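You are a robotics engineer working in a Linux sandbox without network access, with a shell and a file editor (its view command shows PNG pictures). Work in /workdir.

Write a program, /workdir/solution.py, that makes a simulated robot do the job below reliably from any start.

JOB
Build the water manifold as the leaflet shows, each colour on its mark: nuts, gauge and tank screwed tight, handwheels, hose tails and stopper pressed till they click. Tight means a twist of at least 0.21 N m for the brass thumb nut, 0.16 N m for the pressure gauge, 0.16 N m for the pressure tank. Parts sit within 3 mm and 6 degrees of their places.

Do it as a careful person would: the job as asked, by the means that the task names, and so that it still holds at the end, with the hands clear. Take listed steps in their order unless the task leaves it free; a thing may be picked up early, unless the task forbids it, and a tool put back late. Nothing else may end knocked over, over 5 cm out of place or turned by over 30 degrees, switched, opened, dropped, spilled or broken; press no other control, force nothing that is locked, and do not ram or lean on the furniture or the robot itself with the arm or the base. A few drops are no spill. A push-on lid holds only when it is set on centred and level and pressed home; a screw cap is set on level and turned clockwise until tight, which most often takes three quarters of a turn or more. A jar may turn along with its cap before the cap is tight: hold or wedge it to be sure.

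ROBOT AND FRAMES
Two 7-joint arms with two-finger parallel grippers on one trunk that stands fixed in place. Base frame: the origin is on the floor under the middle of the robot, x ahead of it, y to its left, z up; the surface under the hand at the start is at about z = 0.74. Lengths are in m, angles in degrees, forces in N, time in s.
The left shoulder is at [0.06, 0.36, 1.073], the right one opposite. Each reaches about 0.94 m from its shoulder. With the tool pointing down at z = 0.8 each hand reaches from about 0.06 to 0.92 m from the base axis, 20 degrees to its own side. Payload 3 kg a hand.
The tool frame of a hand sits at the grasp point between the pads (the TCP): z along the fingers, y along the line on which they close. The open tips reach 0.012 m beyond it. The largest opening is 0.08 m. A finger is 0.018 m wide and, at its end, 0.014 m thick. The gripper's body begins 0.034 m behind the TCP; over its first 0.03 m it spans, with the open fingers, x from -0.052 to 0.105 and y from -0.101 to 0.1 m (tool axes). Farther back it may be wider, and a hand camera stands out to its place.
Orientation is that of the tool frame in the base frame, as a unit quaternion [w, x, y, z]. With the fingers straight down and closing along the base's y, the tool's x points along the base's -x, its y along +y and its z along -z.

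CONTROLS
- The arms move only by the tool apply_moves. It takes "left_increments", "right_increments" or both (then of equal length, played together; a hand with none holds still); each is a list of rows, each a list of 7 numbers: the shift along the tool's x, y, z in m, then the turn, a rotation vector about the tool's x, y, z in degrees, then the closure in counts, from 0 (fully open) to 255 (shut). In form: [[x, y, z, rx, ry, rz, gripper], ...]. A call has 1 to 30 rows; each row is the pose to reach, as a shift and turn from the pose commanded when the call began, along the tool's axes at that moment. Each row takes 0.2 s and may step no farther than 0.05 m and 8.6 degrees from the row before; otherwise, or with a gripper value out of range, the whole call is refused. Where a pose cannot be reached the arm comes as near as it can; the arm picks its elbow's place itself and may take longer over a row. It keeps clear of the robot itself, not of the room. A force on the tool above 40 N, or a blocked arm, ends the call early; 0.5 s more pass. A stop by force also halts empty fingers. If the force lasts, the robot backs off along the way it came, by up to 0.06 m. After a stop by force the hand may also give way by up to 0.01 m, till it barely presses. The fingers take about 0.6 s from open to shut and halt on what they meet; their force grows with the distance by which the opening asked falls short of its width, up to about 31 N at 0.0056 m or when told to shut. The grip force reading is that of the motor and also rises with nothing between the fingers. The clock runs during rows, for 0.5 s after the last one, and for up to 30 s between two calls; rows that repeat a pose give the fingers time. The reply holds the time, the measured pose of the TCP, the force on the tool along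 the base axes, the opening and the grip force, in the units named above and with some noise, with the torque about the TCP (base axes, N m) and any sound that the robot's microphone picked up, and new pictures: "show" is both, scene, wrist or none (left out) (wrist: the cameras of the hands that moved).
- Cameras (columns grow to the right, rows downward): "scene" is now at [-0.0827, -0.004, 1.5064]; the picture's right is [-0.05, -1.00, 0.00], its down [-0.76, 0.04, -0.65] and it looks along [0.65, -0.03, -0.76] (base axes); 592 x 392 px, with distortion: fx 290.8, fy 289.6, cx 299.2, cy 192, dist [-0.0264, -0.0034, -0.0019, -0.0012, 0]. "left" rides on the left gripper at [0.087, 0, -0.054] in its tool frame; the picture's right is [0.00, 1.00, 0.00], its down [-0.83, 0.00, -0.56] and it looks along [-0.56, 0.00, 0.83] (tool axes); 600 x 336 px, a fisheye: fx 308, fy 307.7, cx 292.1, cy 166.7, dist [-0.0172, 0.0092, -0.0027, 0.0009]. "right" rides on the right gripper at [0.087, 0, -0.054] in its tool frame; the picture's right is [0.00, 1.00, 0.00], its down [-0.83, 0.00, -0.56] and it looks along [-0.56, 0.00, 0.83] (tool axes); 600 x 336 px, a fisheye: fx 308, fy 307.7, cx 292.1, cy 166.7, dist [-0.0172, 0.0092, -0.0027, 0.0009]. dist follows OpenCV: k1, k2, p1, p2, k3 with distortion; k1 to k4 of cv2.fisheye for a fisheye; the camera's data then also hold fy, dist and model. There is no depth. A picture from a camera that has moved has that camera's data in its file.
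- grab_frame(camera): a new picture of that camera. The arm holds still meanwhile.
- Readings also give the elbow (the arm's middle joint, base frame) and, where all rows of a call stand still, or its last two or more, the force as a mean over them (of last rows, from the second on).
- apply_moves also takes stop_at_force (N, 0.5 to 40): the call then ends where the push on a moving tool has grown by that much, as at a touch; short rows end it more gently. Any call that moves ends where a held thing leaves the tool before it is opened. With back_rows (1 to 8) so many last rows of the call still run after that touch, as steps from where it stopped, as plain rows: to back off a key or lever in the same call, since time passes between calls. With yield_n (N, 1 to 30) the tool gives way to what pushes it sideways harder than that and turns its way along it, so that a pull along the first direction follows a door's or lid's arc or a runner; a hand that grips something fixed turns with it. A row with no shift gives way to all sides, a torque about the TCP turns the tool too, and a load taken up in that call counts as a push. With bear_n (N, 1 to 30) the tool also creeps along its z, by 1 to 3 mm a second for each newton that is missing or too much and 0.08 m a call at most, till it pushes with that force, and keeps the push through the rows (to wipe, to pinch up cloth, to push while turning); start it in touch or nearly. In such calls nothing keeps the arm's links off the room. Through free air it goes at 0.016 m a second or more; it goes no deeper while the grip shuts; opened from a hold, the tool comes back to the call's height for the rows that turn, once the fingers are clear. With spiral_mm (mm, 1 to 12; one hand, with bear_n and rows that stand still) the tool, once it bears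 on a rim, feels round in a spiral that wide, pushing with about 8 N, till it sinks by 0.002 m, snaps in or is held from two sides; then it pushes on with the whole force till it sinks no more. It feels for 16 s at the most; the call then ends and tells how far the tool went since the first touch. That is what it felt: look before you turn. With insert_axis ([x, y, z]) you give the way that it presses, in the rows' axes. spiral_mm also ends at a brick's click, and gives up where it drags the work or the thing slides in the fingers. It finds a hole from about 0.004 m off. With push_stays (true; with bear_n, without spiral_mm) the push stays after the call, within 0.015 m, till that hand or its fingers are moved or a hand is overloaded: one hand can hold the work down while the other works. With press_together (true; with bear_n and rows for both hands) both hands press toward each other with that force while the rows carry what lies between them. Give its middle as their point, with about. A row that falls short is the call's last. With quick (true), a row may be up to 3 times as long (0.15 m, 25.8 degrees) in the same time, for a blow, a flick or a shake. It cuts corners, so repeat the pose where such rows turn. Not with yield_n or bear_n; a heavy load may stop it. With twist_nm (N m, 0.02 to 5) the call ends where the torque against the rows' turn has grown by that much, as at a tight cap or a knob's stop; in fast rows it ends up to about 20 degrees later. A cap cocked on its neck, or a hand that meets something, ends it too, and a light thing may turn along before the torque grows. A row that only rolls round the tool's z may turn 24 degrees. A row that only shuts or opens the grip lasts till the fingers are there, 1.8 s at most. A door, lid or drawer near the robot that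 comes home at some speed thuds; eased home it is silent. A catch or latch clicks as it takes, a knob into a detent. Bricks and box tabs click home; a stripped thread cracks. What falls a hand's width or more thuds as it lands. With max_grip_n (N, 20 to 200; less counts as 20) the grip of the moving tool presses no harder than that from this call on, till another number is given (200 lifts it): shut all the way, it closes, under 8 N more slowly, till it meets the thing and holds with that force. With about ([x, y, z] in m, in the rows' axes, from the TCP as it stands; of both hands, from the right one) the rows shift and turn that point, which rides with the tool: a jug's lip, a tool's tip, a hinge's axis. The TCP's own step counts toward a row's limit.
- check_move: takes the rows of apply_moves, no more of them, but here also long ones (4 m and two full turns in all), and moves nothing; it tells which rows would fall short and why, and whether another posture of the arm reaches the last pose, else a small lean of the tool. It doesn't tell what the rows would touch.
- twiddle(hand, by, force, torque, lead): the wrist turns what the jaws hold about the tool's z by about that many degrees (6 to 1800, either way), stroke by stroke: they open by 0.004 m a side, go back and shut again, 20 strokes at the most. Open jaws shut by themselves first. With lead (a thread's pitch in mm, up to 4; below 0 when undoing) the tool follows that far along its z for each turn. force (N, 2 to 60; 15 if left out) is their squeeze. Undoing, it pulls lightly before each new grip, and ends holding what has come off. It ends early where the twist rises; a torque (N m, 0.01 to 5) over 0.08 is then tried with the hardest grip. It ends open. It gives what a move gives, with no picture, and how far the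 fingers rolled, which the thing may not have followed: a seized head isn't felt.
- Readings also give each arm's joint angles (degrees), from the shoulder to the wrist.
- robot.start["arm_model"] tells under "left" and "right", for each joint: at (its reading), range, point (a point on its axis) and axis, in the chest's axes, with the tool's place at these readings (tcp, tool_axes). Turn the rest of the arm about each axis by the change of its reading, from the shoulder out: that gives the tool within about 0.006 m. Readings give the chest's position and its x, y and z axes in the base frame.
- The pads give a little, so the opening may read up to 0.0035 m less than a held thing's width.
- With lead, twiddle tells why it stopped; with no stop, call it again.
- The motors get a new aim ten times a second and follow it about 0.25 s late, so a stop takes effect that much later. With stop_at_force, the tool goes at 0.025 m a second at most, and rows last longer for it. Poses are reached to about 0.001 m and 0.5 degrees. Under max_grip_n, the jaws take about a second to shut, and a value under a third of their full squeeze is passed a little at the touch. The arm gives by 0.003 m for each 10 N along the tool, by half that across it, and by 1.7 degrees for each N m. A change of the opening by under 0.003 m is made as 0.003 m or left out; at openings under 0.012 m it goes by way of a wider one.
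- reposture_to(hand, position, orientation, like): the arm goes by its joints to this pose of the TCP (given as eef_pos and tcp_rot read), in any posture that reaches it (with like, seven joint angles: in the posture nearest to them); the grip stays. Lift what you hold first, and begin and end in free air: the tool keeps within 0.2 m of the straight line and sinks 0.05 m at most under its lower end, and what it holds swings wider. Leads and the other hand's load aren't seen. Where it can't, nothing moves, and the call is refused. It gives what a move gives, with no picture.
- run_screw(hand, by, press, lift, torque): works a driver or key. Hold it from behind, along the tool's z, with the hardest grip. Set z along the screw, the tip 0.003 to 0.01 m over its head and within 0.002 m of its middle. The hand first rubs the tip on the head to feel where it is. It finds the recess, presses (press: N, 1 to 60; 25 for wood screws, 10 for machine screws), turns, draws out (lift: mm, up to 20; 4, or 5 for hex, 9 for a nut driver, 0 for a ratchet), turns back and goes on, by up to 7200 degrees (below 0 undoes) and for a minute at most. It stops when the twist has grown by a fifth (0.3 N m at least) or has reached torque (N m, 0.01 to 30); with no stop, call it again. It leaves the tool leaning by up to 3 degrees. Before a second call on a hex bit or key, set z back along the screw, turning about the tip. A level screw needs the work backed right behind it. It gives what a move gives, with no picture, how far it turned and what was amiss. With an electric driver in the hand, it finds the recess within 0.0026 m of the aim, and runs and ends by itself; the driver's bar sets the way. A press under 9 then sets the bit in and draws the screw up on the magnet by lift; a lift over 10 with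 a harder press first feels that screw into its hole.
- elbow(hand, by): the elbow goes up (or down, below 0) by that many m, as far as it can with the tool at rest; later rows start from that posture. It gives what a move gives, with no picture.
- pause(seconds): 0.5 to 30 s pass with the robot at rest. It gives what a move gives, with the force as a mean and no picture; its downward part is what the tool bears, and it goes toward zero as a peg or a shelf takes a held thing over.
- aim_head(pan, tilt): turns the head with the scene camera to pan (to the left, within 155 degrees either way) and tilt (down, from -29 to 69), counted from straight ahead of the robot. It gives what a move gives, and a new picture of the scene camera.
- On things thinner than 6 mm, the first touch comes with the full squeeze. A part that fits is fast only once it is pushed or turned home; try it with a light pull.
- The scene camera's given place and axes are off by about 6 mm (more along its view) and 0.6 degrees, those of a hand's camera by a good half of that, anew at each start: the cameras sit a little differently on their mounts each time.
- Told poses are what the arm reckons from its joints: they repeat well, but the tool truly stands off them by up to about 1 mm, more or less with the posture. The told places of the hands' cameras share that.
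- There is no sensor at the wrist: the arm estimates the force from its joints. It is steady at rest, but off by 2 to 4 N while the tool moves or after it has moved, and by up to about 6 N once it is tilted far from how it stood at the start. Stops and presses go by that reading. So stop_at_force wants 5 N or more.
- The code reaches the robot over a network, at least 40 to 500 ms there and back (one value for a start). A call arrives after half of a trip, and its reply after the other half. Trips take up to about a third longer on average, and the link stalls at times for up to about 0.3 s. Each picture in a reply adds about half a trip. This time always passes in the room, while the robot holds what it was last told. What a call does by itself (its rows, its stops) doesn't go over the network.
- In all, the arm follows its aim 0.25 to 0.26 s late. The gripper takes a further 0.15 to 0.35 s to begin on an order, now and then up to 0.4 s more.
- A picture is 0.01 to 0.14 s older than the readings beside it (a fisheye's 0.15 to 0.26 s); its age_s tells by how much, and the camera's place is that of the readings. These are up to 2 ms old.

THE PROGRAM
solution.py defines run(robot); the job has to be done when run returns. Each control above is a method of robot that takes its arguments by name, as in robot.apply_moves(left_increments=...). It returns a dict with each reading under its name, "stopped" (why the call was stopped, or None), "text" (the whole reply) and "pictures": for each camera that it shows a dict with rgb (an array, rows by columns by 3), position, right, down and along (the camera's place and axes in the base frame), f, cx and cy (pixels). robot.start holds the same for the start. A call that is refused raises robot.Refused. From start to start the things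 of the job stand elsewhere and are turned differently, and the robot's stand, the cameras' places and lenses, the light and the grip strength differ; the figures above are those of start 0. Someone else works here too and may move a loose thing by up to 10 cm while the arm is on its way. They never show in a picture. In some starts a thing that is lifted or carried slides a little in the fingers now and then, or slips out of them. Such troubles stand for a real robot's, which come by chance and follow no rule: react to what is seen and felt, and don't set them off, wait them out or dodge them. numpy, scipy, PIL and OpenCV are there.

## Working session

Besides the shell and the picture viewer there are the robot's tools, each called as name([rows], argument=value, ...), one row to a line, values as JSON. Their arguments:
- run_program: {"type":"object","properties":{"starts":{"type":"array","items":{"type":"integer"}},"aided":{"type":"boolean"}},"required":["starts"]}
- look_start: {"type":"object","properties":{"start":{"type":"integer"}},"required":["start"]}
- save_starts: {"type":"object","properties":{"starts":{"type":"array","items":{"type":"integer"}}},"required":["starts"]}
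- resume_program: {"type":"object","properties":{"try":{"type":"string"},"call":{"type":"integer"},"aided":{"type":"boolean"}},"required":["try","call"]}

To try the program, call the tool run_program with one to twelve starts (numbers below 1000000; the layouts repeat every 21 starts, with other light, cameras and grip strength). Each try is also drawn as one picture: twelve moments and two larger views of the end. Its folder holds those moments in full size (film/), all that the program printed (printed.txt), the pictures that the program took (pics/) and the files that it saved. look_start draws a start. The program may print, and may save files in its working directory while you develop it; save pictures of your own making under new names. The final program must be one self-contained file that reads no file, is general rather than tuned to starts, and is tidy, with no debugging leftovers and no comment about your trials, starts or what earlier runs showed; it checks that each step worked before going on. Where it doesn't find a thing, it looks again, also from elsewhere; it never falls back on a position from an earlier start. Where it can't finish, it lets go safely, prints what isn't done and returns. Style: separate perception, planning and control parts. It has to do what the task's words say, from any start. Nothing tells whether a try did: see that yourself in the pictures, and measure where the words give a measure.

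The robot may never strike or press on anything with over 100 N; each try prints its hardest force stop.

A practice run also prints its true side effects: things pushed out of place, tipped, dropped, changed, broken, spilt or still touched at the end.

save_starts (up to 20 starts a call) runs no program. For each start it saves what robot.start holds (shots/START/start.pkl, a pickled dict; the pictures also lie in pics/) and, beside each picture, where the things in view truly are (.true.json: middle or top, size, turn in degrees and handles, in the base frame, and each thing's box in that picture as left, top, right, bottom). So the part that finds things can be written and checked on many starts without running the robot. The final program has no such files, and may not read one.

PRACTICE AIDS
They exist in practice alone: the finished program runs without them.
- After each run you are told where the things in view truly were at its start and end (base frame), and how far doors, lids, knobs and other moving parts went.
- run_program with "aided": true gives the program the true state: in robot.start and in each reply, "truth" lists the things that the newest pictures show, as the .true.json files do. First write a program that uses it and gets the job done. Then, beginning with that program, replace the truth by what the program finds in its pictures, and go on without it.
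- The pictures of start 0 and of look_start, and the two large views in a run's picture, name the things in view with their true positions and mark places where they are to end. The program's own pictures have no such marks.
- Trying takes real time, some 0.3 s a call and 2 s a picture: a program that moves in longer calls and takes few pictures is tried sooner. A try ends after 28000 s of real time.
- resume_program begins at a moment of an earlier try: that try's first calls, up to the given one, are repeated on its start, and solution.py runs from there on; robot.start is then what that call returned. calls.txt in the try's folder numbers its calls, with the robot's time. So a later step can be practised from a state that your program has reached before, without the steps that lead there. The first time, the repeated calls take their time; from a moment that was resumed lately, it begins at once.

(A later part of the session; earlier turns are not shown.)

```bash
cd /workdir; cat dev/src/30_views*
```

```text
# ======================================================================================
# Perception: pictures, colours and the fitting of shapes
# ======================================================================================

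USUAL_WHITE = np.array([200.0, 190, 175])


def sample(image, pixels):
    """The image at (column, row) positions, given in an array of rows and columns; zero outside it."""
    return cv2.remap(image, pixels.astype(np.float32), None, cv2.INTER_LINEAR)


def fill(canvas, pixels, value):
    hull = cv2.convexHull(np.clip(pixels * 16, -1e6, 1e6).astype(np.int32))
    cv2.fillConvexPoly(canvas, hull, value, shift=4)


def chroma(rgb):
    """Redness and yellowness, which hardly change with light and shade."""
    return -np.diff(np.log(rgb + 4.0), axis=-1)


def haze(image):
    small = cv2.resize(image, None, fx=1 / 8, fy=1 / 8, interpolation=cv2.INTER_AREA)
    return cv2.resize(cv2.GaussianBlur(small, (0, 0), 3), image.shape[::-1])


def colour_odds(rgb, white):
    """For each colour, from -1 (surely not) to 1 (surely), given how the camera shows the block's top."""
    smooth = cv2.GaussianBlur(rgb, (0, 0), 0.6)
    redness, yellowness = np.moveaxis(chroma(smooth) - chroma(white), -1, 0).astype(np.float32)
    light = smooth[..., 0] / np.float32(white[0])
    red = expit((redness - 0.48 - 0.2 * np.maximum(yellowness - 0.2, 0)) / 0.04)
    blue = expit((-0.27 - yellowness - 0.5 * redness) / 0.04)
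    brass = expit((yellowness - 0.7) / 0.05) * (1 - red)
    grey = expit((0.2 - yellowness - 0.5 * redness) / 0.03) * (1 - blue)
    brown = np.clip(1 - red - blue - brass - grey, 1e-4, 1)
    ground = haze(brown * light) / haze(brown)
    dark = expit((np.minimum(0.45, 0.8 * ground) - light) / 0.03)
    sooty = expit((0.5 - light / ground) / 0.04) * expit((0.36 - redness) / 0.03)
    black = np.maximum(grey * dark + brown * sooty, expit((0.36 - light / ground) / 0.03) * brass)
    black *= 1 - cv2.dilate(blue, np.ones((5, 5)))
    bright = expit((light / ground - 1.03) / 0.03)
    brass = np.maximum(brass, bright * expit((yellowness - 0.26 - 2.8 * redness) / 0.04) * expit((yellowness - 0.1) / 0.03))
    brass = np.maximum(brass, bright * cv2.morphologyEx(brass, cv2.MORPH_CLOSE, np.ones((9, 9))))
    fringe = cv2.dilate(brass * (1 - black), np.ones((5, 5))) * cv2.dilate(np.maximum(grey * (1 - dark), blue), np.ones((5, 5)))
    brass = np.maximum(brass, fringe * brown)
    wood = expit((0.14 + 1.3 * redness - yellowness) / 0.025)
    chances = [red, blue, brass, black, grey * (1 - dark), grey, brown * wood, brown * (1 - wood), 1 - grey]
    return 2 * np.stack(chances, -1) - 1


class View:
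    """A picture of a wrist camera, with the state of its arm."""

    def __init__(self, picture, side, joints, tool, gap):
        self.rgb, self.side, self.joints, self.told_tool, self.gap = picture["rgb"], side, joints, tool, gap
        self.focal, self.middle = np.array([picture["f"], picture["fy"]]), np.array([picture["cx"], picture["cy"]])
        self.distortion = np.r_[picture["dist"][::-1], 1]
        self.told = Pose(picture["position"], axes_from(picture["along"], picture["down"]))
        self.pose, self.tool, self.white = self.told, tool, USUAL_WHITE

    def calibrate(self, calibration):
        deflection = calibration.deflection(self.joints)
        self.pose, self.tool = deflection @ self.told @ calibration.mount, deflection @ self.told_tool
        if self.white is not calibration.white:
            self.white = calibration.white
            self.__dict__.pop("odds", None)
        return self

    def project(self, points):
        local = self.pose.local(points)
        off_axis = norm(local[..., :2])[..., None] + 1e-12
        angle = np.minimum(np.arctan2(off_axis, local[..., 2:]), 1.6)
        return self.middle + self.focal * angle * np.polyval(self.distortion, angle ** 2) * local[..., :2] / off_axis

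    @cached_property
    def open(self):
        """1 where the picture shows the scene, 0 at its rim and on the fingers."""
        rows, columns = np.indices(self.rgb.shape[:2])
        mask = (np.hypot(columns - self.middle[0], rows - self.middle[1]) < 1.02 * self.focal[0]).astype(np.uint8)
        for corners in box_corners(hand_boxes(self.gap)[:FINGER_BOXES]):
            fill(mask, self.project(self.tool.apply(corners)), 0)
        return cv2.erode(mask, np.ones((7, 7), np.uint8), borderValue=0).astype(np.float32)

    @cached_property
    def odds(self):
        return colour_odds(self.shades, self.white) * self.open[..., None]

    @cached_property
    def shades(self):
        return self.rgb.astype(np.float32)

    def shows(self, points):
        return sample(self.open, self.project(np.reshape(points, (1, -1, 3))))[0] > 0.5

    def steepness(self, point):
        return angle_between(self.pose.p - point, UP)


class Lens:
    """An ideal camera at `eye` that is aimed at `target`; its picture is in metres at the target."""

    def __init__(self, eye, target):
        self.eye, self.target, self.distance = eye, target, norm(target - eye)
        self.pose = Pose(eye, swing(UP, target - eye))

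    def project(self, points):
        local = self.pose.local(points)
        return self.distance * local[..., :2] / np.maximum(local[..., 2:], 0.05 * self.distance)

    def back_to_front(self, body):
        eye = body.pose.local(self.eye)
        level = [abs(np.clip(eye[2], solid.bounds[0][2], solid.bounds[1][2]) - eye[2]) for solid in body.kind.solids]
        return [body.kind.solids[i] for i in np.argsort(level, kind="stable")[::-1]]

    def neighbours(self, bodies, radius):
        """The solids of other bodies near the target in the picture, and whether each may hide it."""
        for body in bodies:
            eye, target = body.pose.local(self.eye), body.pose.local(self.target)
            depth = self.pose.local(body.centre)[2]
            if depth > 2 * body.kind.radius and norm(self.project(body.centre)) > radius + 2 * body.kind.radius * self.distance / depth:
                continue
            for solid in body.kind.solids:
                nearest = np.clip(target, *solid.bounds)
                points = body.pose.apply(solid.corners if len(solid.corners) > 8 or depth > 2 * body.kind.radius else solid.skin)
                points = points[unit(points - self.eye) @ self.pose.z > 0.2]
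                if len(points) > 2:
                    yield body.kind, solid.colour, self.project(points), np.dot(target - nearest, eye - nearest) < 0


def hull_of(flat):
    """Indices of the convex hull of flat points, and the outward normal of the edge after each."""
    ring = cv2.convexHull((flat / MM).astype(np.float32), returnPoints=False)[:, 0]
    edges = unit(flat[np.roll(ring, -1)] - flat[ring])
    return ring, edges[:, ::-1] * [1, -1]


def outside_by(flat, points):
    """How far each point lies outside the convex hull of the flat points (negative inside)."""
    ring, normals = hull_of(flat)
    return (points @ normals.T - (flat[ring] * normals).sum(1)).max(1)


def outline(body, eye, others=(), spacing=1.5 * MM):
    """Points on the body's visible colour borders, with their tangents and the colour within."""
    lens = Lens(eye, body.centre)
    spacing = max(spacing, body.kind.radius / 60)
    solids = lens.back_to_front(body)
    corners = [body.pose.apply(solid.corners) for solid in solids]
    flats = [lens.project(points) for points in corners]
    screens = [flat for _, _, flat, in_front in lens.neighbours(others, body.kind.radius) if in_front]
    found = []
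    for i, solid in enumerate(solids):
        ring, normals = hull_of(flats[i])
        start, step = corners[i][ring], corners[i][np.roll(ring, -1)] - corners[i][ring]
        lengths = norm(step) * norm(np.cross(unit(step), unit(start - eye))) + 1e-9
        along = np.arange(spacing / 2, lengths.sum(), spacing)
        edge = np.searchsorted(np.cumsum(lengths), along)
        points = start[edge] + step[edge] * (1 - (np.cumsum(lengths)[edge] - along) / lengths[edge])[:, None]
        flat, keep = lens.project(points), np.ones(len(points), bool)
        for behind, solid_behind in zip(flats[:i], solids):
            covered = outside_by(behind, flat + 0.5 * MM * normals[edge]) < 0
            keep[covered] = solid_behind.colour != solid.colour
        for screen in flats[i + 1:] + screens:
            keep &= outside_by(screen, flat) > 0.5 * MM
        found.append((points[keep], unit(step[edge])[keep], np.full(keep.sum(), solid.colour)))
    return [np.concatenate(column) for column in zip(*found)]


@dataclass
class Borders:
    """How far a view shows a border off each point of an outline (in pixels), and how sure that is.

    `slopes` tells how each point moves towards its border as the body shifts and turns about its centre.
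    """
    slopes: np.ndarray
    offsets: np.ndarray
    weights: np.ndarray

    @staticmethod
    def joined(many):
        return Borders(*(np.concatenate(column) for column in zip(*((b.slopes, b.offsets, b.weights) for b in many))))

    def step(self, scale, stiffness, moved):
        """The change that best meets the borders, against a spring that is already stretched by `moved`."""
        step, spring = np.zeros(len(moved)), stiffness.T @ stiffness
        for _ in range(5):
            trust = self.weights / (1 + ((self.offsets - self.slopes @ step) / scale) ** 2)
            step = np.linalg.solve(self.slopes.T @ (trust[:, None] * self.slopes) + spring,
                                   self.slopes.T @ (trust * self.offsets) - spring @ moved)
        return step

    def judge(self, body, step):
        misses = np.where(self.weights > 0.3, np.minimum(np.abs(self.offsets - self.slopes @ step) / 1.2, 1), 1)
        met = int((misses < 1).sum())
        return Fit(body, met / max(len(misses), 1), met, misses.mean() if met else 1.0)


def find_borders(view, body, reach, others=()):
    """Looks up to `reach` pixels to each side of the outline: by colour, and over a short reach by sharpness."""
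    points, tangents, colours = outline(body, view.pose.p, others)
    if not len(points):
        return Borders(np.zeros((0, 6)), np.zeros(0), np.zeros(0))
    pixels, each, span = view.project(points), np.arange(len(points)), 6
    normals = unit(view.project(points + 0.1 * MM * tangents) - pixels)[:, ::-1] * [1, -1]
    steps = np.arange(-2 * reach - span, 2 * reach + span + 1) / 2
    lines = pixels[:, None] + steps[:, None] * normals[:, None]
    total = np.pad(np.cumsum(sample(view.odds, lines)[each, :, colours], 1), ((0, 0), (1, 0)))
    index = np.arange(span, len(steps) - span)
    contrast = (total[:, index] - total[:, index - span] - total[:, index + span + 1] + total[:, index + 1]) / (2 * span)
    merit = contrast * (1 - 0.3 * (steps[index] / reach) ** 2)
    if reach <= 2:
        shades = sample(view.shades, lines)
        merit = norm(shades[:, index + 1] + shades[:, index + 2] - shades[:, index - 1] - shades[:, index - 2])
    best = np.clip(merit.argmax(1), 1, len(index) - 2)
    before, peak, after = (merit[each, best + k] for k in (-1, 0, 1))
    offsets = steps[index][best] + 0.25 * np.clip((after - before) / np.maximum(2 * peak - before - after, 1e-6), -1, 1)
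    weights = np.clip(2.5 * contrast[each, best] - 0.25, 0, 1) * (peak >= np.maximum(before, after))
    push = np.stack([((view.project(points + 0.1 * MM * d) - pixels) * normals).sum(1) for d in np.eye(3)], 1) / (0.1 * MM)
    shown = sample(view.open, lines[:, [span - 2, len(steps) // 2, 1 - span]]).min(1) > 0.9
    return Borders(np.hstack([push, np.cross(points - body.centre, push)])[shown], offsets[shown], weights[shown])


@dataclass
class Fit:
    body: Body
    agreement: float   # the share of the outline that lies on a border in the pictures
    support: int       # the number of outline points that do
    error: float       # how far the outline lies off them, from 0 to 1


SWELL = 0.4   # pixels by which glare and blur may widen a whole outline
FREE = (0.02, 0.02, 0.02, 30, 30, 30)
FLAT = (0.05, 0.05, 1e-5, 0.005, 0.005, 30)
RESTING = (0.02, 0.02, 0.1 * MM, 0.005, 0.005, 20)
AT_HEIGHT = (0.02, 0.02, 0.1 * MM, 5, 5, 20)
UNROLLED = (0.02, 0.02, 0.02, 0.005, 30, 30)
TOUCH_UP = (2 * MM, 2 * MM, 0.1 * MM, 0.2, 0.2, 2)
NUDGED = (3 * MM, 3 * MM, 0.01 * MM, 0.005, 0.005, 0.3)
IN_HAND = (1.5 * MM, 0.3 * MM, 1.5 * MM, 0.5, 2, 0.5)
IN_SLOT = (0.2 * MM, 0.2 * MM, 5 * MM, 0.1, 0.1, 0.1)


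def springs(leeway):
    return 1 / np.r_[leeway[:3], np.radians(leeway[3:])]


def fit_pose(body, views, reaches=(6, 4, 3, 2, 2), leeway=FREE, axes=np.eye(3), others=()):
    """Moves the body until its outline meets the views; `leeway` limits shifts and turns along `axes`."""
    stiffness = block_diag(springs(leeway)[:, None] * np.kron(np.eye(2), axes.T), 1 / SWELL)
    start, moved = body, np.zeros(6)
    for reach in reaches:
        borders = Borders.joined([find_borders(view, body, reach, others) for view in views])
        borders.slopes = np.column_stack([borders.slopes, np.ones(len(borders.slopes))])
        step = borders.step(0.4 * reach, stiffness, np.r_[moved, 0])
        moved += step[:6]
        body = Body(body.kind, start.pose.turned(spun(moved[3:]), start.centre).shifted(moved[:3]), tuple(views))
    return borders.judge(body, step)


class Chip:
    """An undistorted cut-out of a view round a point, without what other bodies hide or account for."""

    def __init__(self, view, centre, radius, others, cell=1.5 * MM, hiding=True):
        self.lens, self.cell, self.half = Lens(view.pose.p, centre), cell, int(radius / cell)
        span = np.arange(-self.half, self.half + 1) * cell
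        self.points = self.lens.pose.apply(np.stack([*np.meshgrid(span, span), np.full((len(span),) * 2, self.lens.distance)], -1))
        self.odds = np.ascontiguousarray(np.moveaxis(sample(view.odds, view.project(self.points)), -1, 0))
        masks = np.zeros((len(self.odds) + 1, *self.odds.shape[1:]), np.uint8)
        for kind, colour, flat, in_front in self.lens.neighbours(others, 1.5 * radius):
            accounted = range(HOLE) if kind is LEAFLET else {colour, BLACK, PALE, GREY}
            for channel in [-1] if in_front and hiding else accounted:
                fill(masks[channel], self.half + flat / cell, 1)
        masks = np.array([cv2.dilate(mask, np.ones((3, 3), np.uint8)) for mask in masks]) > 0
        self.odds[masks[-1] | masks[:-1] & (self.odds > 0)] = 0

    def project(self, points):
        return self.half + self.lens.project(points) / self.cell

    def paint(self, body):
        """The body's colours in this picture, without their blurred borders."""
        canvas = np.full(self.odds.shape[1:], 255, np.uint8)
        for solid in self.lens.back_to_front(body):
            fill(canvas, self.project(body.pose.apply(solid.corners)), solid.colour)
        cross = cv2.getStructuringElement(cv2.MORPH_CROSS, (3, 3))
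        canvas[cv2.morphologyEx(canvas, cv2.MORPH_GRADIENT, cross) > 0] = 255
        return canvas

    def evidence(self, body):
        """The colour odds summed over the body's picture, the area of it that shows and its whole area, in square mm."""
        canvas = self.paint(body)
        rows, columns = np.nonzero(canvas != 255)
        odds = self.odds[canvas[rows, columns], rows, columns]
        return (self.cell / MM) ** 2 * np.array([odds.sum(), np.count_nonzero(odds), len(odds)])

    def evidence_when_shifted(self, body, shifts):
        """The same sum, with the body shifted in the picture by each of `shifts`."""
        canvas = self.paint(body)
        left, top, width, height = cv2.boundingRect((canvas != 255).astype(np.uint8))
        cut = canvas[top:top + height, left:left + width]
        response = sum(cv2.matchTemplate(self.odds[colour], (cut == colour).astype(np.float32), cv2.TM_CCORR)
                       for colour in body.kind.colours)
        return (self.cell / MM) ** 2 * sample(response, shifts + [left, top])

    def blobs(self):
        """The area, colour and middle of each patch in a part's colour."""
        for colour in (RED, BLUE, BRASS, BLACK, PALE):
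            mask = cv2.morphologyEx((self.odds[colour] > 0.3).astype(np.uint8), cv2.MORPH_OPEN, np.ones((3, 3), np.uint8))
            _, labels, stats, _ = cv2.connectedComponentsWithStats(mask)
            for label, area in enumerate(stats[1:, 4] * (self.cell / MM) ** 2, 1):
                yield area, colour, self.points[labels == label].mean(0)


class FloorPlan:
    """The colour odds on a level plane, from the views that look most steeply on each spot."""

    def __init__(self, views, height, middle, half_size, cell=3 * MM):
        self.cell = cell
        self.corner = np.r_[np.subtract(middle[:2], half_size), height]
        rows, columns = np.indices((2 * np.array(half_size)[::-1] / cell).astype(int))
        self.points = self.corner + np.stack([columns, rows, 0 * rows], -1) * cell
        total, weight = 0, 1e-9
        for view in views:
            pixels = view.project(self.points)
            steep = (unit(view.pose.p - self.points)[..., 2:] ** 10).astype(np.float32)
            total = total + steep * sample(view.odds, pixels)
            weight = weight + steep * sample(view.open, pixels)[..., None]
        self.odds = (total / weight).astype(np.float32)

    def match(self, patches, yaws):
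        """Where a flat pattern of (colour, weight, corners) fits best: its pose, and its mean odds."""
        best = (-np.inf, None)
        for yaw in yaws:
            turned = [(corners @ turn(UP, yaw).T)[:, :2] / self.cell for _, _, corners in patches]
            low, high = np.floor(np.vstack(turned).min(0)), np.ceil(np.vstack(turned).max(0))
            templates = {colour: np.zeros((high - low + 1).astype(int)[::-1], np.float32) for colour, _, _ in patches}
            for (colour, weight, _), flat in zip(patches, turned):
                fill(templates[colour], flat - low, weight)
            response = sum(cv2.matchTemplate(np.ascontiguousarray(self.odds[..., colour]), template, cv2.TM_CCORR)
                           for colour, template in templates.items())
            _, peak, _, place = cv2.minMaxLoc(response / sum(np.abs(t).sum() for t in templates.values()))
            if peak > best[0]:
                best = (peak, flat_pose(self.corner + np.r_[place - low, 0] * self.cell, yaw))
        return best[1], best[0]
```

```bash
cd /workdir; cat dev/src/40_scene*
```

```text
# ======================================================================================
# Perception: the cameras' errors, the furniture and the parts
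# ======================================================================================

BOARD_TOP = BENCH_HEIGHT + BOARD_HEIGHT
BLOCK_TOP = BOARD_TOP + BLOCK_HEIGHT


class Calibration:
    """How far one arm's camera and joints truly stand off their told places, and how it shows white."""

    SPRINGS = np.r_[springs([4 * MM] * 3 + [0.5] * 3), 1 / np.radians([0.1] * 7)]

    def __init__(self, chain):
        self.chain, self.errors, self.white = chain, np.zeros(13), USUAL_WHITE

    @property
    def mount(self):
        return Pose(self.errors[:3], spun(self.errors[3:6]))

    def deflection(self, joints):
        return self.chain.deflection(joints, self.errors[6:])

    def slopes(self, view, centre):
        """The camera's shift and turn about `centre` for each of the errors."""
        _, _, axes, points = self.chain.forward(view.joints[None])
        axes, points = np.vstack([view.pose.R.T, axes[0]]), np.vstack([[view.pose.p] * 3, points[0]])
        return np.vstack([np.hstack([view.pose.R.T, np.zeros((3, 3))]), np.hstack([np.cross(axes, centre - points), axes])]).T

    def learn_white(self, views, block):
        line = block.apply([[x * MM, 4 * MM, 0] for x in range(-140, 141, 10)])
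        self.white = np.median(np.vstack([sample(v.shades, v.project(line[None]))[0][v.shows(line)] for v in views]), 0)


def calibrate(calibrations, views, block):
    """Fits the errors of both arms and the block's pose to the block's marks in the views."""
    start, moved = Body(MARKS, block), np.zeros(6 + 2 * 13)
    stiffness = np.diag(np.r_[springs((0.05, 0.05, 0.3 * MM, 0.01, 0.01, 30)), Calibration.SPRINGS, Calibration.SPRINGS])
    marks = start
    for reach in (10, 7, 4, 2, 2):
        many = []
        for view in views:
            borders = find_borders(view, marks, reach)
            own = -borders.slopes @ calibrations[view.side].slopes(view, marks.centre)
            many.append(replace(borders, slopes=np.hstack([borders.slopes, *(own * (side == view.side) for side in SIDES)])))
        borders = Borders.joined(many)
        step = borders.step(0.4 * reach, stiffness, moved)
        moved += step
        marks = Body(MARKS, block.turned(spun(moved[3:6]), start.centre).shifted(moved[:3]))
        for side, errors in zip(SIDES, moved[6:].reshape(2, 13)):
            calibrations[side].errors = errors.copy()
            if reach == 7:
                calibrations[side].learn_white([view for view in views if view.side == side], marks.pose)
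        for view in views:
            view.calibrate(calibrations[view.side])
    return borders.judge(marks, step)


def rectangle(x, y):
    return np.array(list(itertools.product(x, y, [0]))) * MM


def find_block(views):
    """The block's rough pose by the pattern of its marks, or None."""
    top = rectangle((-150, 150), (-55, 52))
    marks = [solid for solid in MARKS.solids if solid.colour in (RED, BLUE)]
    pattern = [(RED, -0.15, top), (BLUE, -0.15, top), (GREY, 0.15, top),
               *((solid.colour, 1, solid.corners) for solid in marks), *((GREY, 0, solid.corners) for solid in marks)]
    plan = FloorPlan(views, BLOCK_TOP, (0.55, 0), (0.35, 0.5), cell=4 * MM)
    pose, _ = plan.match(pattern, range(0, 360, 6))
    pose, score = plan.match(pattern, heading(pose.x) + np.arange(-4, 5))
    say("block", round(score, 2))  #DBG
    return pose if score > 0.25 else None


def find_board(views, block):
    """The board's pose by its rim, or None."""
    pattern = [(BENCH, 1, rectangle((-445, 445), (-185, 190))), (BENCH, -1, rectangle((-420, 420), (-165, 165))),
               (BENCH, 0, rectangle((-395, 395), (-145, 140)))]
    pose, score = FloorPlan(views, BOARD_TOP, block.p, (0.4, 0.65), cell=4 * MM).match(pattern, np.arange(-120, -60, 2))
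    say("board", round(score, 2))  #DBG
    return fit_pose(Body(BOARD, pose), views, (8, 5, 3), FLAT, others=[Body(BLOCK, block)]).body.pose if score > 0.15 else None


def find_leaflet(views, board):
    """The leaflet's pose by its lower edge, or None."""
    pattern = [(GREY, -1, rectangle((-240, 240), (-20, 20))), (GREY, 1, rectangle((-210, 210), (0, 20)))]
    plan = FloorPlan(views, BENCH_HEIGHT + 4 * MM, board.apply([0, 0.27, 0]), (0.15, 0.45), cell=4 * MM)
    pose, score = plan.match(pattern, np.arange(-115, -65, 2))
    sheet = Body(LEAFLET, pose @ Pose(R=turn(AHEAD, LEAFLET_SLOPE)))
    say("leaflet", round(score, 2))  #DBG
    return fit_pose(sheet, views, (10, 6, 3), FLAT).body.pose if score > 0.3 else None


class Scene:
    """What is known of the workplace: the furniture, the loose parts and the slots that are filled."""

    ZONE = ((-0.56, 0.56), (-0.23, 0.42))

    def __init__(self, block, board, leaflet, filled):
        self.block, self.board, self.leaflet = block, board, leaflet
        self.filled, self.loose = filled, []

    def installed(self, slot):
        return Body(slot.kind.installed, slot.pose(self.block, slot.kind.seated))

    def bodies(self, *without):
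        """Everything that stands on the bench, without the given loose parts and slots."""
        back_sheet = self.leaflet.turned(turn(UP, 180), self.leaflet.apply(2 * LEAFLET.middle))
        return [Body(BLOCK, self.block), Body(HOLDERS, self.board), Body(LEAFLET, self.leaflet), Body(LEAFLET, back_sheet),
                *(self.installed(slot) for slot in self.filled if slot not in without),
                *(body for body in self.loose if body not in without)]

    def floor(self, points):
        """The height of bench, board or block under each point."""
        def over(pose, solid):
            local = pose.local(points)[..., :2]
            return ((local > solid.bounds[0][:2]) & (local < solid.bounds[1][:2])).all(-1)
        return np.select([over(self.block, BLOCK.solids[1]), over(self.board, BOARD.solids[0])], [BLOCK_TOP, BOARD_TOP], BENCH_HEIGHT)

    def in_zone(self, point):
        return all(low < value < high for value, (low, high) in zip(self.board.local(point), self.ZONE))

    def missing(self):
        """The kinds of which not every piece is accounted for."""
        known = [thing.kind for thing in self.loose + self.filled]
        return [kind for kind in [PLATE, *ROUND_PARTS] if known.count(kind) < kind.count]


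def resting(kind, axes, spot, floor):
    """A body with these axes that has its middle over `spot` and its lowest point at height `floor`."""
    lowest = ((kind.skin - kind.middle) @ axes[2]).min()
    return Body(kind, Pose(np.r_[spot[:2], floor - lowest] - axes @ kind.middle, axes))


def best_views(views, point, count):
    """The views that show the point from nearest and most steeply."""
    rim = point + circle(0.025, 0, 6)
    merits = [view.shows(rim).mean() ** 2 * unit(view.pose.p - point)[2] / norm(view.pose.p - point) for view in views]
    return [views[i] for i in np.argsort(merits)[::-1][:count] if merits[i] > 0.35 * max(merits)]


def blobs_in(views, scene, known):
    """The patches of colour that no known body accounts for, the largest first."""
    found = []
    for view in views:
        nadir = np.r_[view.pose.p[:2], BOARD_TOP + 15 * MM]
        chip = Chip(view, nadir, 1.3 * norm(view.pose.p - nadir), known, cell=2.5 * MM, hiding=False)
        found += [(area * unit(view.pose.p - point)[2] ** 2, colour, point) for area, colour, point in chip.blobs()
                  if 90 < area < 8000 and scene.in_zone(point)]
    return sorted(found, key=lambda blob: -blob[0])


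def weigh(body, chips):
    """The evidence for the body in square mm, and its share of what could show of the body."""
    evidence, shown, whole = sum(chip.evidence(body) for chip in chips)
    return evidence, evidence / max(shown, 0.3 * whole, 1)


def floor_gap(body, scene):
    return np.percentile(body.skin[:, 2] - scene.floor(body.skin), 1)


def plausibility(body, scene):
    """Less than 1 for a body that floats, sinks into the floor, stands on its head or leans."""
    gap = floor_gap(body, scene)
    leans = min(abs(body.tilt - tilt) for tilt in body.kind.rests) > (0.5 if body.kind.length < 0.02 or body.tilt < 30 else 15)
    return (0.7 + 0.3 * np.exp(-(gap / (2.5 * MM)) ** 2)) * (0.85 if body.tilt > 110 else 1) * (0.8 if leans else 1)


def guesses_at(kinds, centre, floor, chips):
    """The few ways in which parts of these kinds would best explain the colours round a spot."""
    span = np.arange(-27, 28, 1.5)
    shifts = np.array(list(itertools.product(span, span, (0, -9, 8)))) * MM
    moves = [(chip.project(centre + shifts) - chip.half)[None] for chip in chips]
    scored = []
    for kind in kinds:
        for tilt in kind.rests + kind.leans:
            for yaw in range(0, 360, 360 if tilt % 180 == 0 else 15 if kind.length > 0.02 else 45):
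                body = resting(kind, turn(UP, yaw) @ turn(LEFT, tilt), centre, floor)
                sums = sum(chip.evidence_when_shifted(body, move)[0] for chip, move in zip(chips, moves))
                scored.append((sums.max() * (1 if tilt in kind.rests else 0.85), Body(kind, body.pose.shifted(shifts[sums.argmax()]))))
    scored.sort(key=lambda guess: -guess[0])
    guesses = []
    for score, body in scored:
        distinct = not any(body.kind is other.kind and angle_between(body.pose.z, other.pose.z) < 35 for other in guesses)
        upright = body.kind is scored[0][1].kind and body.tilt < 1
        if score > 0.6 * scored[0][0] > 0 and (upright or distinct and len(guesses) < 4):
            guesses.append(body)
    return guesses


def identify(kinds, spot, views, scene, known):
    """The part of these kinds that best explains the views round a spot, or None."""
    centre = np.r_[spot[:2], scene.floor(spot) + 18 * MM]
    views = best_views(views, centre, 4)
    if not views:
        return None
    chips = [Chip(view, centre, 0.035 + max(kind.radius for kind in kinds), known) for view in views]
    fits = []
    for guess in guesses_at(kinds, centre, scene.floor(spot), chips):
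        fits.append(fit_pose(guess, views, others=known))
        free = fits[-1].body
        if (gap := floor_gap(free, scene)) < -MM:
            fits[-1] = fit_pose(Body(free.kind, free.pose.shifted(-gap * UP)), views, (4, 3, 2, 2), AT_HEIGHT, others=known)
        if round(guess.tilt) in guess.kind.rests:
            flat = resting(guess.kind, turn(UP, heading(free.pose.z)) @ turn(LEFT, guess.tilt), free.centre, scene.floor(free.centre))
            fits.append(fit_pose(flat, views, (4, 3, 2, 2), RESTING, others=known))
    results = [(weigh(fit.body, chips), fit) for fit in fits]
    results = [(evidence * (1 - fit.error) * plausibility(fit.body, scene), share, fit) for (evidence, share), fit in results]
    if not results:
        return None
    _, share, fit = max(results, key=lambda result: result[0])
    fit.body.note = (share, fit.agreement, fit.error, [(r[2].body.kind.name, round(r[2].body.tilt), round(heading(r[2].body.pose.z)), round(r[0])) for r in results])  #DBG
    return fit.body if share > 0.37 and fit.agreement > 0.35 else None


def find_plate(scene, views):
    """The keeper plate, where the views show it lying loose, or None."""
    pattern = [(GREY, -0.5, rectangle((-165, 165), (-28, 28))), (GREY, 1, rectangle((-149, 149), (-16, 16)))]
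    plan = FloorPlan(views, BOARD_TOP + 13 * MM, scene.board.p, (0.4, 0.6), cell=4 * MM)
    pose, score = plan.match(pattern, range(0, 180, 3))
    fit = fit_pose(Body(PLATE, pose.shifted(-5 * MM * UP)), views, leeway=UNROLLED, axes=pose.R, others=scene.bodies())
    say("plate", round(score, 2), round(fit.agreement, 2), fit.body.pose.p, fit.body.tilt)  #DBG
    return fit.body if score > 0.4 and fit.agreement > 0.4 else None


def find_parts(scene, views):
    """Adds to the scene the missing parts that the views show."""
    if PLATE in scene.missing() and (plate := find_plate(scene, views)):
        scene.loose.append(plate)
    failed = []
    for _ in range(3):
        before = len(scene.loose)
        for _, colour, spot in blobs_in(views, scene, scene.bodies()) if scene.missing() else ():
            kinds = [kind for kind in scene.missing() if colour in kind.colours]
            explained = any(norm(body.skin[:, :2] - spot[:2]).min() < 0.02 for body in scene.loose[before:])
            if kinds and not explained and not any(colour == c and norm(spot - p) < 0.012 for c, p in failed):
                body = identify(kinds, spot, views, scene, scene.bodies())
                if body and norm((body.centre - spot)[:2]) > 0.015:
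                    body = identify(kinds, body.centre, views, scene, scene.bodies())
                if body:
                    scene.loose.append(body)
                else:
                    failed.append((colour, spot))
        if len(scene.loose) == before:
            break


def share_in(view, body, others):
    """How well the view bears the body out, from -1 to 1; about 0 where it does not show the body's place."""
    if view.pose.local(body.centre)[2] < 0.03 or not view.shows(body.skin[::20]).any():
        return 0.0
    return weigh(body, [Chip(view, body.centre, 1.3 * body.kind.radius, others)])[1]


def forget_moved(scene, views):
    """Takes the loose parts out of the scene that the views no longer show in their places; returns them."""
    moved = []
    for body in scene.loose:
        clear = [view for view in views if view.steepness(body.centre) < 55 and view.shows(body.skin[::20]).mean() > 0.6]
        if clear and max(share_in(view, body, scene.bodies(body)) for view in clear) < -0.1:
            moved.append(body)
    scene.loose = [body for body in scene.loose if body not in moved]
    return moved


def confirm(body, view, scene):
    """The loose part as a close view shows it, or None if it is not there."""
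    others = scene.bodies(body)
    if body.kind is not PLATE:
        body = identify([body.kind], body.centre, [view, *body.views[:3]], scene, others)
    if body is None:
        return None
    fit = fit_pose(body, [view], (4, 3, 2, 2), TOUCH_UP, others=others)
    say("confirm", body.kind.name, "ag %.2f share %.2f" % (fit.agreement, share_in(view, fit.body, others)), "shift", (fit.body.centre - body.centre) / MM)  #DBG
    return replace(fit.body, views=body.views) if fit.agreement > 0.35 and share_in(view, fit.body, others) > 0.3 else None


def see_load(load, views):
    """Where the views show a held part to be in the hand; the first view is the holder's own."""
    tool = views[0].tool
    fit = fit_pose(Body(load.kind, tool @ load.pose), views, (10, 6, 4, 2, 2), IN_HAND, tool.R)
    say("load", load.kind.name, "ag %.2f n %d" % (fit.agreement, fit.support), "was", load.pose.p / MM, load.pose.z, "is", tool.local(fit.body.pose.p) / MM, fit.body.pose.z @ tool.R)  #DBG
    return replace(load, pose=tool.inverse() @ fit.body.pose) if fit.agreement > 0.3 else load


def fit_marks(scene, block, views, leeway, held=()):
    """The block's marks fitted to the views, leaving out what the parts hide of them."""
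    fitted = [Body(slot.kind.installed, slot.pose(block, slot.kind.seated)) for slot in scene.filled]
    return fit_pose(Body(MARKS, block), views, (8, 5, 3, 2, 2), leeway, others=[*held, *fitted])


def follow_block(scene, views, held=()):
    """Brings the block's pose up to date; tells whether the views show its marks about where they were."""
    fit = fit_marks(scene, scene.block, views, NUDGED, held)
    say("block ag %.2f n %d" % (fit.agreement, fit.support), (fit.body.pose.p - scene.block.p) / MM, round(wrap(heading(fit.body.pose.x) - heading(scene.block.x)), 2))  #DBG
    if fit.agreement > 0.4:
        scene.block = fit.body.pose
    return fit.agreement > 0.4


def height_in_slot(slot, views, scene):
    """How far above its seat the views show the slot's part to be, or None if it is not there."""
    seated, others = scene.installed(slot), [scene.installed(other) for other in scene.filled if other.y != slot.y or other.x != slot.x]
    fit = fit_pose(seated, views, (10, 6, 4, 2, 2), IN_SLOT, others=others)
    share = max(share_in(view, fit.body, others) for view in views)
    say("slot", str(slot), "ag %.2f n %d share %.2f" % (fit.agreement, fit.support, share), (fit.body.pose.p - seated.pose.p) / MM)  #DBG
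    return fit.body.pose.p[2] - seated.pose.p[2] if share > 0.1 else None
```

```bash
cd /workdir; cat dev/src/50_planning*
```

```text
# ======================================================================================
# Planning: grips, hand-overs, resting places and routes (costs are in seconds)
# ======================================================================================

LEAST_ROOM, AMPLE_ROOM, TRAVEL_ROOM = 2 * MM, 7 * MM, 15 * MM
FENCE = 0.59               # how far the hands may go to either side of the board's middle
HOVER = 70 * MM
ROW_SHIFT, ROW_TURN, ROW_ROLL = 45 * MM, 8.0, 23.0
FIRST_STROKE = 170         # degrees by which a tippy part is screwed in before the hand lets go
HAND_OVER_COST, SET_DOWN_COST = 20, 60


@dataclass
class Load:
    """A held part: its pose in the tool frame, and its width between the fingers."""
    kind: Kind
    pose: Pose
    width: float

    @property
    def box(self):
        points = self.pose.apply(self.kind.skin)
        return np.column_stack([points.min(0), points.max(0)])[None]


@dataclass
class Aim:
    """A pose for a hand and the opening of its fingers there."""
    hand: "Hand"
    tool: Pose
    opening: float
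    cost: float = 0.0
    load: Load = None          # what the hand will hold once it shuts there
    body: Body = None          # the loose part that this is

    def dearer(self, cost, **changes):
        return replace(self, cost=self.cost + cost, **changes)


def cheapest(aims):
    return min(filter(None, aims), key=lambda aim: aim.cost, default=None)


def swept_hand(opening):
    """The room that the hand needs to come and go along its own axis."""
    boxes = hand_boxes(opening)
    boxes[:, 2, 0] = boxes[:, 2, 0].min() - HOVER
    return boxes


@cache
def hand_skin(opening):
    return np.vstack([cuboid(GREY, *box / MM, spacing=6).skin for box in hand_boxes(opening)])


def box_distance(points, boxes):
    """The least distance between the points and the boxes; zero if a point lies inside."""
    outside = np.maximum(np.maximum(boxes[..., 0] - points[:, None], points[:, None] - boxes[..., 1]), 0)
    return np.sqrt((outside ** 2).sum(-1).min(initial=1))


class Obstacles:
    """Everything on the bench, as points."""

    def __init__(self, scene, *without):
        self.scene = scene
        self.points = np.vstack([body.skin for body in scene.bodies(*without) + [Body(BOARD_RIM, scene.board)]])

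    def room(self, tool, boxes):
        """How far boxes in the tool frame stay off everything. The floor is known best, so its gap counts more."""
        corners = tool.apply(box_corners(boxes).reshape(-1, 3))
        fenced = corners[(corners[:, 2] < 1.05) | (np.abs(corners[:, 1]) > 0.55)]
        bounds = min((corners[:, 2] - self.scene.floor(corners)).min(), FENCE - np.abs(self.scene.board.local(fenced)[:, 0]).max(initial=0))
        if bounds < 0:
            return bounds
        near = ((self.points > corners.min(0) - TRAVEL_ROOM) & (self.points < corners.max(0) + TRAVEL_ROOM)).all(1)
        return min(3 * bounds, box_distance(tool.local(self.points[near]), boxes), TRAVEL_ROOM)


def lies_on(upper, lower):
    if norm(upper.centre - lower.centre) > upper.kind.radius + lower.kind.radius:
        return False
    above, below = np.nonzero(cdist(upper.skin[:, :2], lower.skin[:, :2]) < 2 * MM)
    return len(above) > 20 and (upper.skin[above, 2] - lower.skin[below, 2]).mean() > 4 * MM


def plate_grips(pose):
    for roll, shift in itertools.product((0, -7, 7, -12, 12), (0, -52, 52)):
        yield pose.apply([shift * MM, 0, 6 * MM]), turn(pose.x, roll) @ -pose.z, turn(pose.x, roll) @ pose.y, 32


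def side_grips(body):
    pose = body.pose
    beneath = swing(UP, pose.z) @ AHEAD if body.tilt % 180 < 1 else unit(pose.z[2] * pose.z - UP)
    for azimuth in range(0, 360, 15):
        closing = np.cross(pose.z, turn(pose.z, azimuth) @ beneath)
        for height, width, slants in body.kind.grips:
            for slant in {*slants, np.clip(round(body.tilt), min(slants), max(slants))}:
                yield pose.p + height * MM * pose.z, turn(closing, -slant) @ -pose.z, closing, width


def end_grips(body):
    if body.kind.end_grip and 50 < body.tilt < 130:
        (height, width, offset), axis = body.kind.end_grip, body.pose.z
        closing = unit(axis * [1, 1, 0]) if abs(axis[2]) < 0.25 else axis
        for roll, aside in itertools.product(range(-45, 46, 15), (0, -4, 4)):
            pointing = turn(closing, roll) @ unit(closing[2] * closing - UP)
            place = body.pose.p + (height * axis - offset * pointing + aside * np.cross(closing, pointing)) * MM
            yield place, pointing, closing, width + 15 * norm(closing - axis)


def grip_poses(body):
    """Poses of a hand that could take the body from above, with the width between its fingers."""
    grips = plate_grips(body.pose) if body.kind is PLATE else [*side_grips(body), *end_grips(body)]
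    return [(Pose(place, axes_from(pointing, sign * closing)), width * MM)
            for place, pointing, closing, width in grips if -pointing[2] > np.cos(np.radians(50)) for sign in (1, -1)]


def ways_to_rest(load):
    """The load resting at the origin on a level top, in each way that keeps the hand clear of that top."""
    axis, corners = tool_axes() @ load.pose.z, box_corners(hand_boxes(load.width + 10 * MM)).reshape(-1, 3)
    bodies = [resting(load.kind, swing(axis, turn(UP, heading(axis)) @ turn(LEFT, tilt) @ UP) @ tool_axes() @ load.pose.R, (0, 0), 0)
              for tilt in load.kind.rests if abs(angle_between(axis, UP) - tilt) < 48]
    return [body for body in bodies if body.pose.apply(load.pose.local(corners))[:, 2].min() > 0]


def pinches_cleanly(load):
    """Whether only the pads meet the part when the hand shuts on it."""
    points = load.pose.apply(load.kind.skin)
    return box_distance(points, swept_hand(load.width + 2 * MM)) > 0


def slant_of(tool):
    return angle_between(tool.z, -UP)


def opening_for(width, slack):
    return min(width + slack, WIDEST_OPENING)


def leg(start, goal, spin_change):
    """Rows from one pose to another, with the spare spin as a quick roll half-way."""
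    spin, tilt = spin_of(start.R), 1.3 * angle_between(start.z, goal.z)
    count = 2 * int(np.ceil(max(norm(goal.p - start.p) / ROW_SHIFT, tilt / (0.8 * ROW_TURN), 1) / 2))
    limit = count * 0.8 * (ROW_TURN - tilt / count)
    roll = spin_change - np.clip(spin_change, -limit, limit)
    rolls = int(np.ceil(abs(roll) / ROW_ROLL))
    stations = [(t, 0) for t in range(1, count // 2 + 1)] + [(count // 2, i / rolls) for i in range(1, rolls + 1)] \
        + [(t, 1) for t in range(count // 2 + 1, count + 1)]
    return [Pose(start.p + (goal.p - start.p) * t / count,
                 tool_axes(spin + (spin_change - roll) * t / count + roll * rolled, start.z + (goal.z - start.z) * t / count))
            for t, rolled in stations]


def line(start, goal, step=ROW_SHIFT):
    """Rows straight from one pose to a near one."""
    rotation = Rotation.from_matrix(goal.R @ start.R.T).as_rotvec()
    count = int(np.ceil(max(norm(goal.p - start.p) / step, np.degrees(norm(rotation)) / ROW_TURN, 1)))
    return [start.turned(spun(t * rotation)).shifted(t * (goal.p - start.p)) for t in np.arange(1, count + 1) / count]


def route(hand, goal, obstacles=None):
    """Rows that take a hand to the goal, as low over the obstacles as is safe; None if there is no way."""
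    start, boxes = hand.tool, hand_boxes(hand.gap)
    if start.is_near(goal, 20 * MM, 20):
        return line(start, goal)
    if hand.load:
        boxes = np.vstack([boxes, hand.load.box])
    spin_change = hand.chain.spin_change(hand.joints, start, goal)
    best, best_room = None, LEAST_ROOM
    for level in min(start.p[2], goal.p[2]) + np.arange(0, 0.25, 0.02):
        first, last = (pose.shifted(UP * max(level - pose.p[2], 0)) for pose in (start, goal))
        across = leg(first, last, spin_change)
        room = min(obstacles.room(pose, boxes) for pose in halved([first] + across)) if obstacles else TRAVEL_ROOM
        if room > best_room:
            rise, descent = (line(a, b) if norm(a.p - b.p) else [] for a, b in ((start, first), (last, goal)))
            best, best_room = rise + across + descent, room
        if room >= TRAVEL_ROOM:
            break
    return best


def halved(poses):
    """The poses, and those half-way between them."""
    return poses + [Pose((a.p + b.p) / 2, axes_from(a.z + b.z, a.y + b.y)) for a, b in zip(poses, poses[1:])]


def viewpoint(hand, target, spin, distance, lean):
    """The pose from which the hand's camera looks at the target; leaning makes it look more steeply."""
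    axes = tool_axes(spin, turn(UP, spin) @ turn(LEFT, lean) @ -UP)
    return Pose(target - axes @ hand.camera.apply([0, 0, distance]), axes)


def parking_pose(hand):
    return Pose([0.54, 0.4 * hand.outward, 1.22], tool_axes(-20 * hand.outward))


def overview_pose(hand, attempt):
    return Pose([0.4 + 0.05 * (attempt % 2), (0.15 - 0.1 * (attempt % 3)) * hand.outward, 1.06], tool_axes())


def survey_poses(hand, block):
    """Poses that show the block from several sides, and then the hand's half of the bench."""
    side = hand.outward
    stations = [(-0.01, 0, BLOCK_TOP, 0, 0.28, 0), (0, 0.02, BLOCK_TOP, -80, 0.26, 0), (0, 0.06, BLOCK_TOP, 80, 0.28, 10),
                (0, 0.04, BLOCK_TOP, 0, 0.22, 25), (-0.13, 0.05, BOARD_TOP, 0, 0.28, 25), (-0.10, 0.32, BOARD_TOP, 0, 0.28, 25),
                (0.04, 0.32, BOARD_TOP, 0, 0.28, 10), (0.17, 0.32, BOARD_TOP, 0, 0.3, 0), (0.18, 0.08, BOARD_TOP, 0, 0.3, 0)]
    return [viewpoint(hand, np.array([block.p[0] + x, block.p[1] + side * y, z]), side * spin, distance, lean)
            for x, y, z, spin, distance, lean in stations]


class Planner:
    """Chooses the next pose from the state of the scene and the hands."""

    def __init__(self, scene, hands):
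        self.scene, self.hands = scene, hands
        self.refused, self.onward_costs = [], {}

    def start_afresh(self):
        self.refused, self.onward_costs = [], {}

    def refuse(self, aim):
        """Keeps later plans away from a pose that did not work."""
        self.refused.append(aim)
        self.onward_costs = {}

    def other(self, hand):
        return self.hands[1 - self.hands.index(hand)]

    def slot_for(self, kind):
        return next(slot for slot in SLOTS if slot.kind is kind and slot not in self.scene.filled)

    def within_reach(self, aims):
        """The aims that their hands can take, each with the cost of getting there."""
        found = []
        for hand in self.hands:
            own = [aim for aim in aims if aim.hand is hand
                   and not any(bad.hand is hand and bad.tool.is_near(aim.tool, 25 * MM, 10) for bad in self.refused)]
            if own:
                now, joints_now = hand.tool, hand.joints
                _, solved_there = hand.chain.solve([aim.tool for aim in own])
                for aim, there, joints, short in zip(own, solved_there, *hand.chain.solve([aim.tool.backed(HOVER) for aim in own])):
                    wrist = aim.tool.backed(0.2).p
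                    crossing = max(-hand.outward * wrist[1], -hand.outward * aim.tool.p[1] - 0.08)
                    cramping = 0.32 - norm((wrist - hand.chain.shoulder)[:2])
                    if there and short and wrist[0] > 0.2 and cramping < 0.04 and crossing < 0.28:
                        travel = 3 * norm(aim.tool.p - now.p) + 0.6 * abs(joints[6] - joints_now[6])
                        found.append(aim.dearer(travel + slant_of(aim.tool) / 5 + 30 * max(crossing, 0) + 200 * max(cramping, 0)))
        return sorted(found, key=lambda aim: aim.cost)

    @staticmethod
    def with_room(aim, obstacles, short=0.0):
        """The aim with a cost for its lack of room, or None if it has too little; the hand may stop a little short."""
        room = obstacles.room(aim.tool.shifted(short * UP), swept_hand(aim.opening))
        return aim.dearer(1.5 * max(AMPLE_ROOM - room, 0) / MM) if room >= LEAST_ROOM else None

    def best(self, aims, complete):
        """The cheapest of the aims once `complete` has added what else each costs, or has ruled it out."""
        best = None
        for aim in self.within_reach(aims):
            if best and aim.cost >= best.cost:
                break
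            best = cheapest([best, complete(aim)])
        return best

    def fetch(self, kind):
        """The grip on a part of this kind, or else on a part that is in the way of one; None if there is neither."""
        wanted = [body for body in self.scene.loose if body.kind is kind]
        if aim := cheapest(self.grip(body) for body in wanted):
            return aim
        for body in wanted:
            distances = {other: cdist(body.skin[::9], other.skin[::9]).min() for other in self.scene.loose if other is not body}
            near = sorted((other for other in distances if distances[other] < 0.12), key=distances.get)
            for away in [[other] for other in near] + [near]:
                if self.grip(body, away) and (aim := cheapest(self.grip(other, wanted=False) for other in away)):
                    return aim
        return None

    def grip(self, body, away=(), wanted=True):
        """The best grip on a loose part, as if the parts `away` were gone; a wanted one should lead on to its slot."""
        if any(lies_on(other, body) for other in self.scene.loose if other is not body and other not in away):
            return None
        obstacles, slot = Obstacles(self.scene, body, *away), self.slot_for(body.kind)
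        carrying = 10 * norm(slot.pose(self.scene.block, 0).p - body.centre)

        def complete(aim):
            choices = []
            for back, (slack, cost) in itertools.product((0, 2, 4, 6, 7.5, 9), ((16, 0), (9, 3), (5, 8))):
                cost += back ** 2 / 10
                if not choices or choices[-1].cost > aim.cost + cost:
                    tool, width = aim.tool.shifted(back * MM * unit(UP - aim.tool.y[2] * aim.tool.y)), aim.opening
                    load = Load(body.kind, tool.inverse() @ body.pose, width)
                    choice = self.with_room(aim.dearer(cost, tool=tool, load=load, opening=opening_for(width, slack * MM)), obstacles)
                    if choice and pinches_cleanly(load) and obstacles.room(tool, hand_boxes(width)[:FINGER_BOXES]) > MM:
                        choices.append(cheapest(choices + [choice]))
            return choices[-1].dearer(self.onward_cost(aim.hand, choices[-1].load) if wanted else 0) if choices else None

        return self.best([Aim(hand, tool, width, carrying, body=body) for tool, width in grip_poses(body) for hand in self.hands], complete)

    def onward_cost(self, hand, load):
        """What it takes to get a part from this grip into its slot."""
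        key = (hand, load.kind, *np.round(np.r_[load.pose.p / (4 * MM), 8 * load.pose.z]).astype(int))
        if key not in self.onward_costs:
            if seating := self.seating(hand, load):
                self.onward_costs[key] = slant_of(seating.tool) / 3
            elif meeting := self.hand_over(hand, load):
                self.onward_costs[key] = HAND_OVER_COST + meeting[1].cost / 4
            else:
                self.onward_costs[key] = SET_DOWN_COST if ways_to_rest(load) else 3 * SET_DOWN_COST
        return self.onward_costs[key]

    def seating(self, hand, load):
        """The pose in which the hand has put its load into the slot, or None."""
        kind = load.kind
        if angle_between(load.pose.z, -UP) > (8 if kind.is_tippy else 32):
            return None
        seat, obstacles = self.slot_for(kind).pose(self.scene.block, kind.entered), Obstacles(self.scene)
        aims = [Aim(hand, seat.turned(turn(UP, yaw)) @ load.pose.inverse(), opening_for(load.width, slack * MM), cost)
                for yaw in range(0, 360, 180 if kind is PLATE else 15) for slack, cost in ((14, 0), (7, 2))]

        def complete(aim):
            if kind.is_tippy and hand.chain.roll_range(hand.chain.solve([aim.tool])[0][0])[1] < FIRST_STROKE:
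                return None
            return self.with_room(aim, obstacles, 2 * MM)

        return self.best(aims, complete)

    def taking_poses(self, load):
        """Poses in the holder's tool frame in which the other hand can take the load by its head, with their room."""
        height, width, _ = load.kind.grips[0]
        axis = load.pose.z
        across = np.cross(axis, UP) if 20 < angle_between(axis, UP) < 160 else LEFT
        for azimuth, back in itertools.product((0, 180, 90, 270), (0, 3 * MM)):
            tool = Pose(load.pose.p + (height * MM + back) * axis, axes_from(-axis, turn(axis, azimuth) @ across))
            opening = opening_for(width * MM, 14 * MM)
            room = box_distance(tool.apply(hand_skin(opening)), swept_hand(opening_for(load.width, 10 * MM)))
            if room >= LEAST_ROOM:
                yield tool, opening, Load(load.kind, tool.inverse() @ load.pose, width * MM), (back + 2 * max(AMPLE_ROOM - room, 0)) / MM

    def hand_over(self, giver, load):
        """The aims of both hands at which the other takes the load so that it can seat it, or None."""
        if load.kind is PLATE or angle_between(load.pose.z, -UP) < 60:
            return None
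        taker, obstacles, pairs = self.other(giver), Obstacles(self.scene), []
        for relative, opening, taken, cost in self.taking_poses(load):
            if not self.seating(taker, taken):
                continue
            onward = UP - relative.z
            below = np.cross(onward, UP + relative.z if norm(UP + relative.z) > 0.3 else AHEAD)
            for x, z, twist in itertools.product((0, 0.08), (0.95, 1.0, 1.05), (0, -30, 30, 90, -90, 180)):
                toward = -giver.outward * LEFT
                axes = axes_from(toward, turn(toward, twist) @ np.cross(toward, -UP)) @ axes_from(onward, below).T
                tool = Pose([np.clip(self.scene.board.p[0] - 0.07, 0.42, 0.5) + x, 0, z], axes)
                extra = cost + 40 * (x + z - 0.95) + abs(twist) / 15
                pairs.append((Aim(giver, tool, opening_for(load.width, 10 * MM), extra), Aim(taker, tool @ relative, opening, extra, taken)))
        in_reach = {aim.tool for aim in self.within_reach([aim for pair in pairs for aim in pair])}
        for give, take in sorted(pairs, key=lambda pair: pair[0].cost):
            poses = ((give.tool, np.vstack([swept_hand(give.opening), load.box])), (take.tool, swept_hand(take.opening)))
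            if {give.tool, take.tool} <= in_reach and all(obstacles.room(*pose) >= TRAVEL_ROOM for pose in poses):
                return give, take
        return None

    def resting_place(self, hand, load):
        """The pose in which the hand has set its load down on a free spot from which it can go on, or None."""
        scene, kind, obstacles = self.scene, load.kind, Obstacles(self.scene)
        others = np.array([body.centre for body in scene.loose] + [scene.block.p])
        grid = scene.board.apply([[x * MM, y * MM, 0] for x in range(-390, 391, 30) for y in range(-130, 131, 26)])
        ways = [flat_pose((0, 0, 0), spin) @ body.pose for body in ways_to_rest(load) for spin in range(0, 360, 45)]
        aims, grip = [], load.pose.inverse()
        for spot in grid[(cdist(grid[:, :2], obstacles.points[obstacles.points[:, 2] > BOARD_TOP + MM, :2][::5]).min(1) > 0.03)]:
            crowding = 60 * (np.maximum(0.13 - norm(others - spot), 0).sum() + max(abs(spot[1]) - 0.18, 0))
            for way in ways:
                body = Body(kind, way.shifted(spot))
                aims.append(Aim(hand, body.pose @ grip, opening_for(load.width, 10 * MM), crowding + 30 * (body.tilt > 170), body=body))
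        trials = itertools.count()

        def complete(aim):
            around = box_distance(aim.body.pose.local(obstacles.points), np.column_stack([kind.skin.min(0), kind.skin.max(0)])[None])
            if around < TRAVEL_ROOM or not self.with_room(aim, obstacles, MM):
                return None
            return aim if next(trials) > 150 or self.leads_on(aim.body, obstacles) else aim.dearer(SET_DOWN_COST)

        return self.best(aims, complete)

    def leads_on(self, body, obstacles):
        """Whether a nearly upright hand can take the part in a grip that leads on to its slot."""
        aims = [Aim(hand, tool, opening_for(width, 16 * MM), load=Load(body.kind, tool.inverse() @ body.pose, width))
                for tool, width in grip_poses(body) if slant_of(tool) < 12 for hand in self.hands]
        return any(self.with_room(aim, obstacles, 8 * MM) and self.onward_cost(aim.hand, aim.load) < SET_DOWN_COST
                   for aim in self.within_reach(aims))

    def over(self, slot, height, opening):
        """An upright hand over the slot, with its TCP at this height over the block, or None."""
        spot, obstacles = slot.pose(self.scene.block, height).p, Obstacles(self.scene, slot)
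        aims = [Aim(hand, Pose(spot, tool_axes(spin)), opening, 20 * norm(hand.tool.p - spot)) for hand in self.hands for spin in range(0, 360, 10)]
        return self.best(aims, lambda aim: self.with_room(aim, obstacles))

    def lookouts(self, spot):
        """Aims of an empty hand that show a spot from its left and from its right."""
        obstacles, aims = Obstacles(self.scene), []
        for offset in (0.07, -0.07):
            choices = [Aim(hand, viewpoint(hand, spot + offset * LEFT, spin, distance, lean), hand.gap, (25 - lean) / 2 + abs(spin) / 20)
                       for hand in self.hands if not hand.load and (not aims or hand is aims[0].hand)
                       for spin, distance, lean in itertools.product((0, -45, 45), (0.24, 0.29), (20, 10, 0))]
            aim = self.best(choices, lambda aim: aim if obstacles.room(aim.tool, hand_boxes(aim.opening)) >= TRAVEL_ROOM else None)
            aims += [aim] if aim else []
        return aims
```

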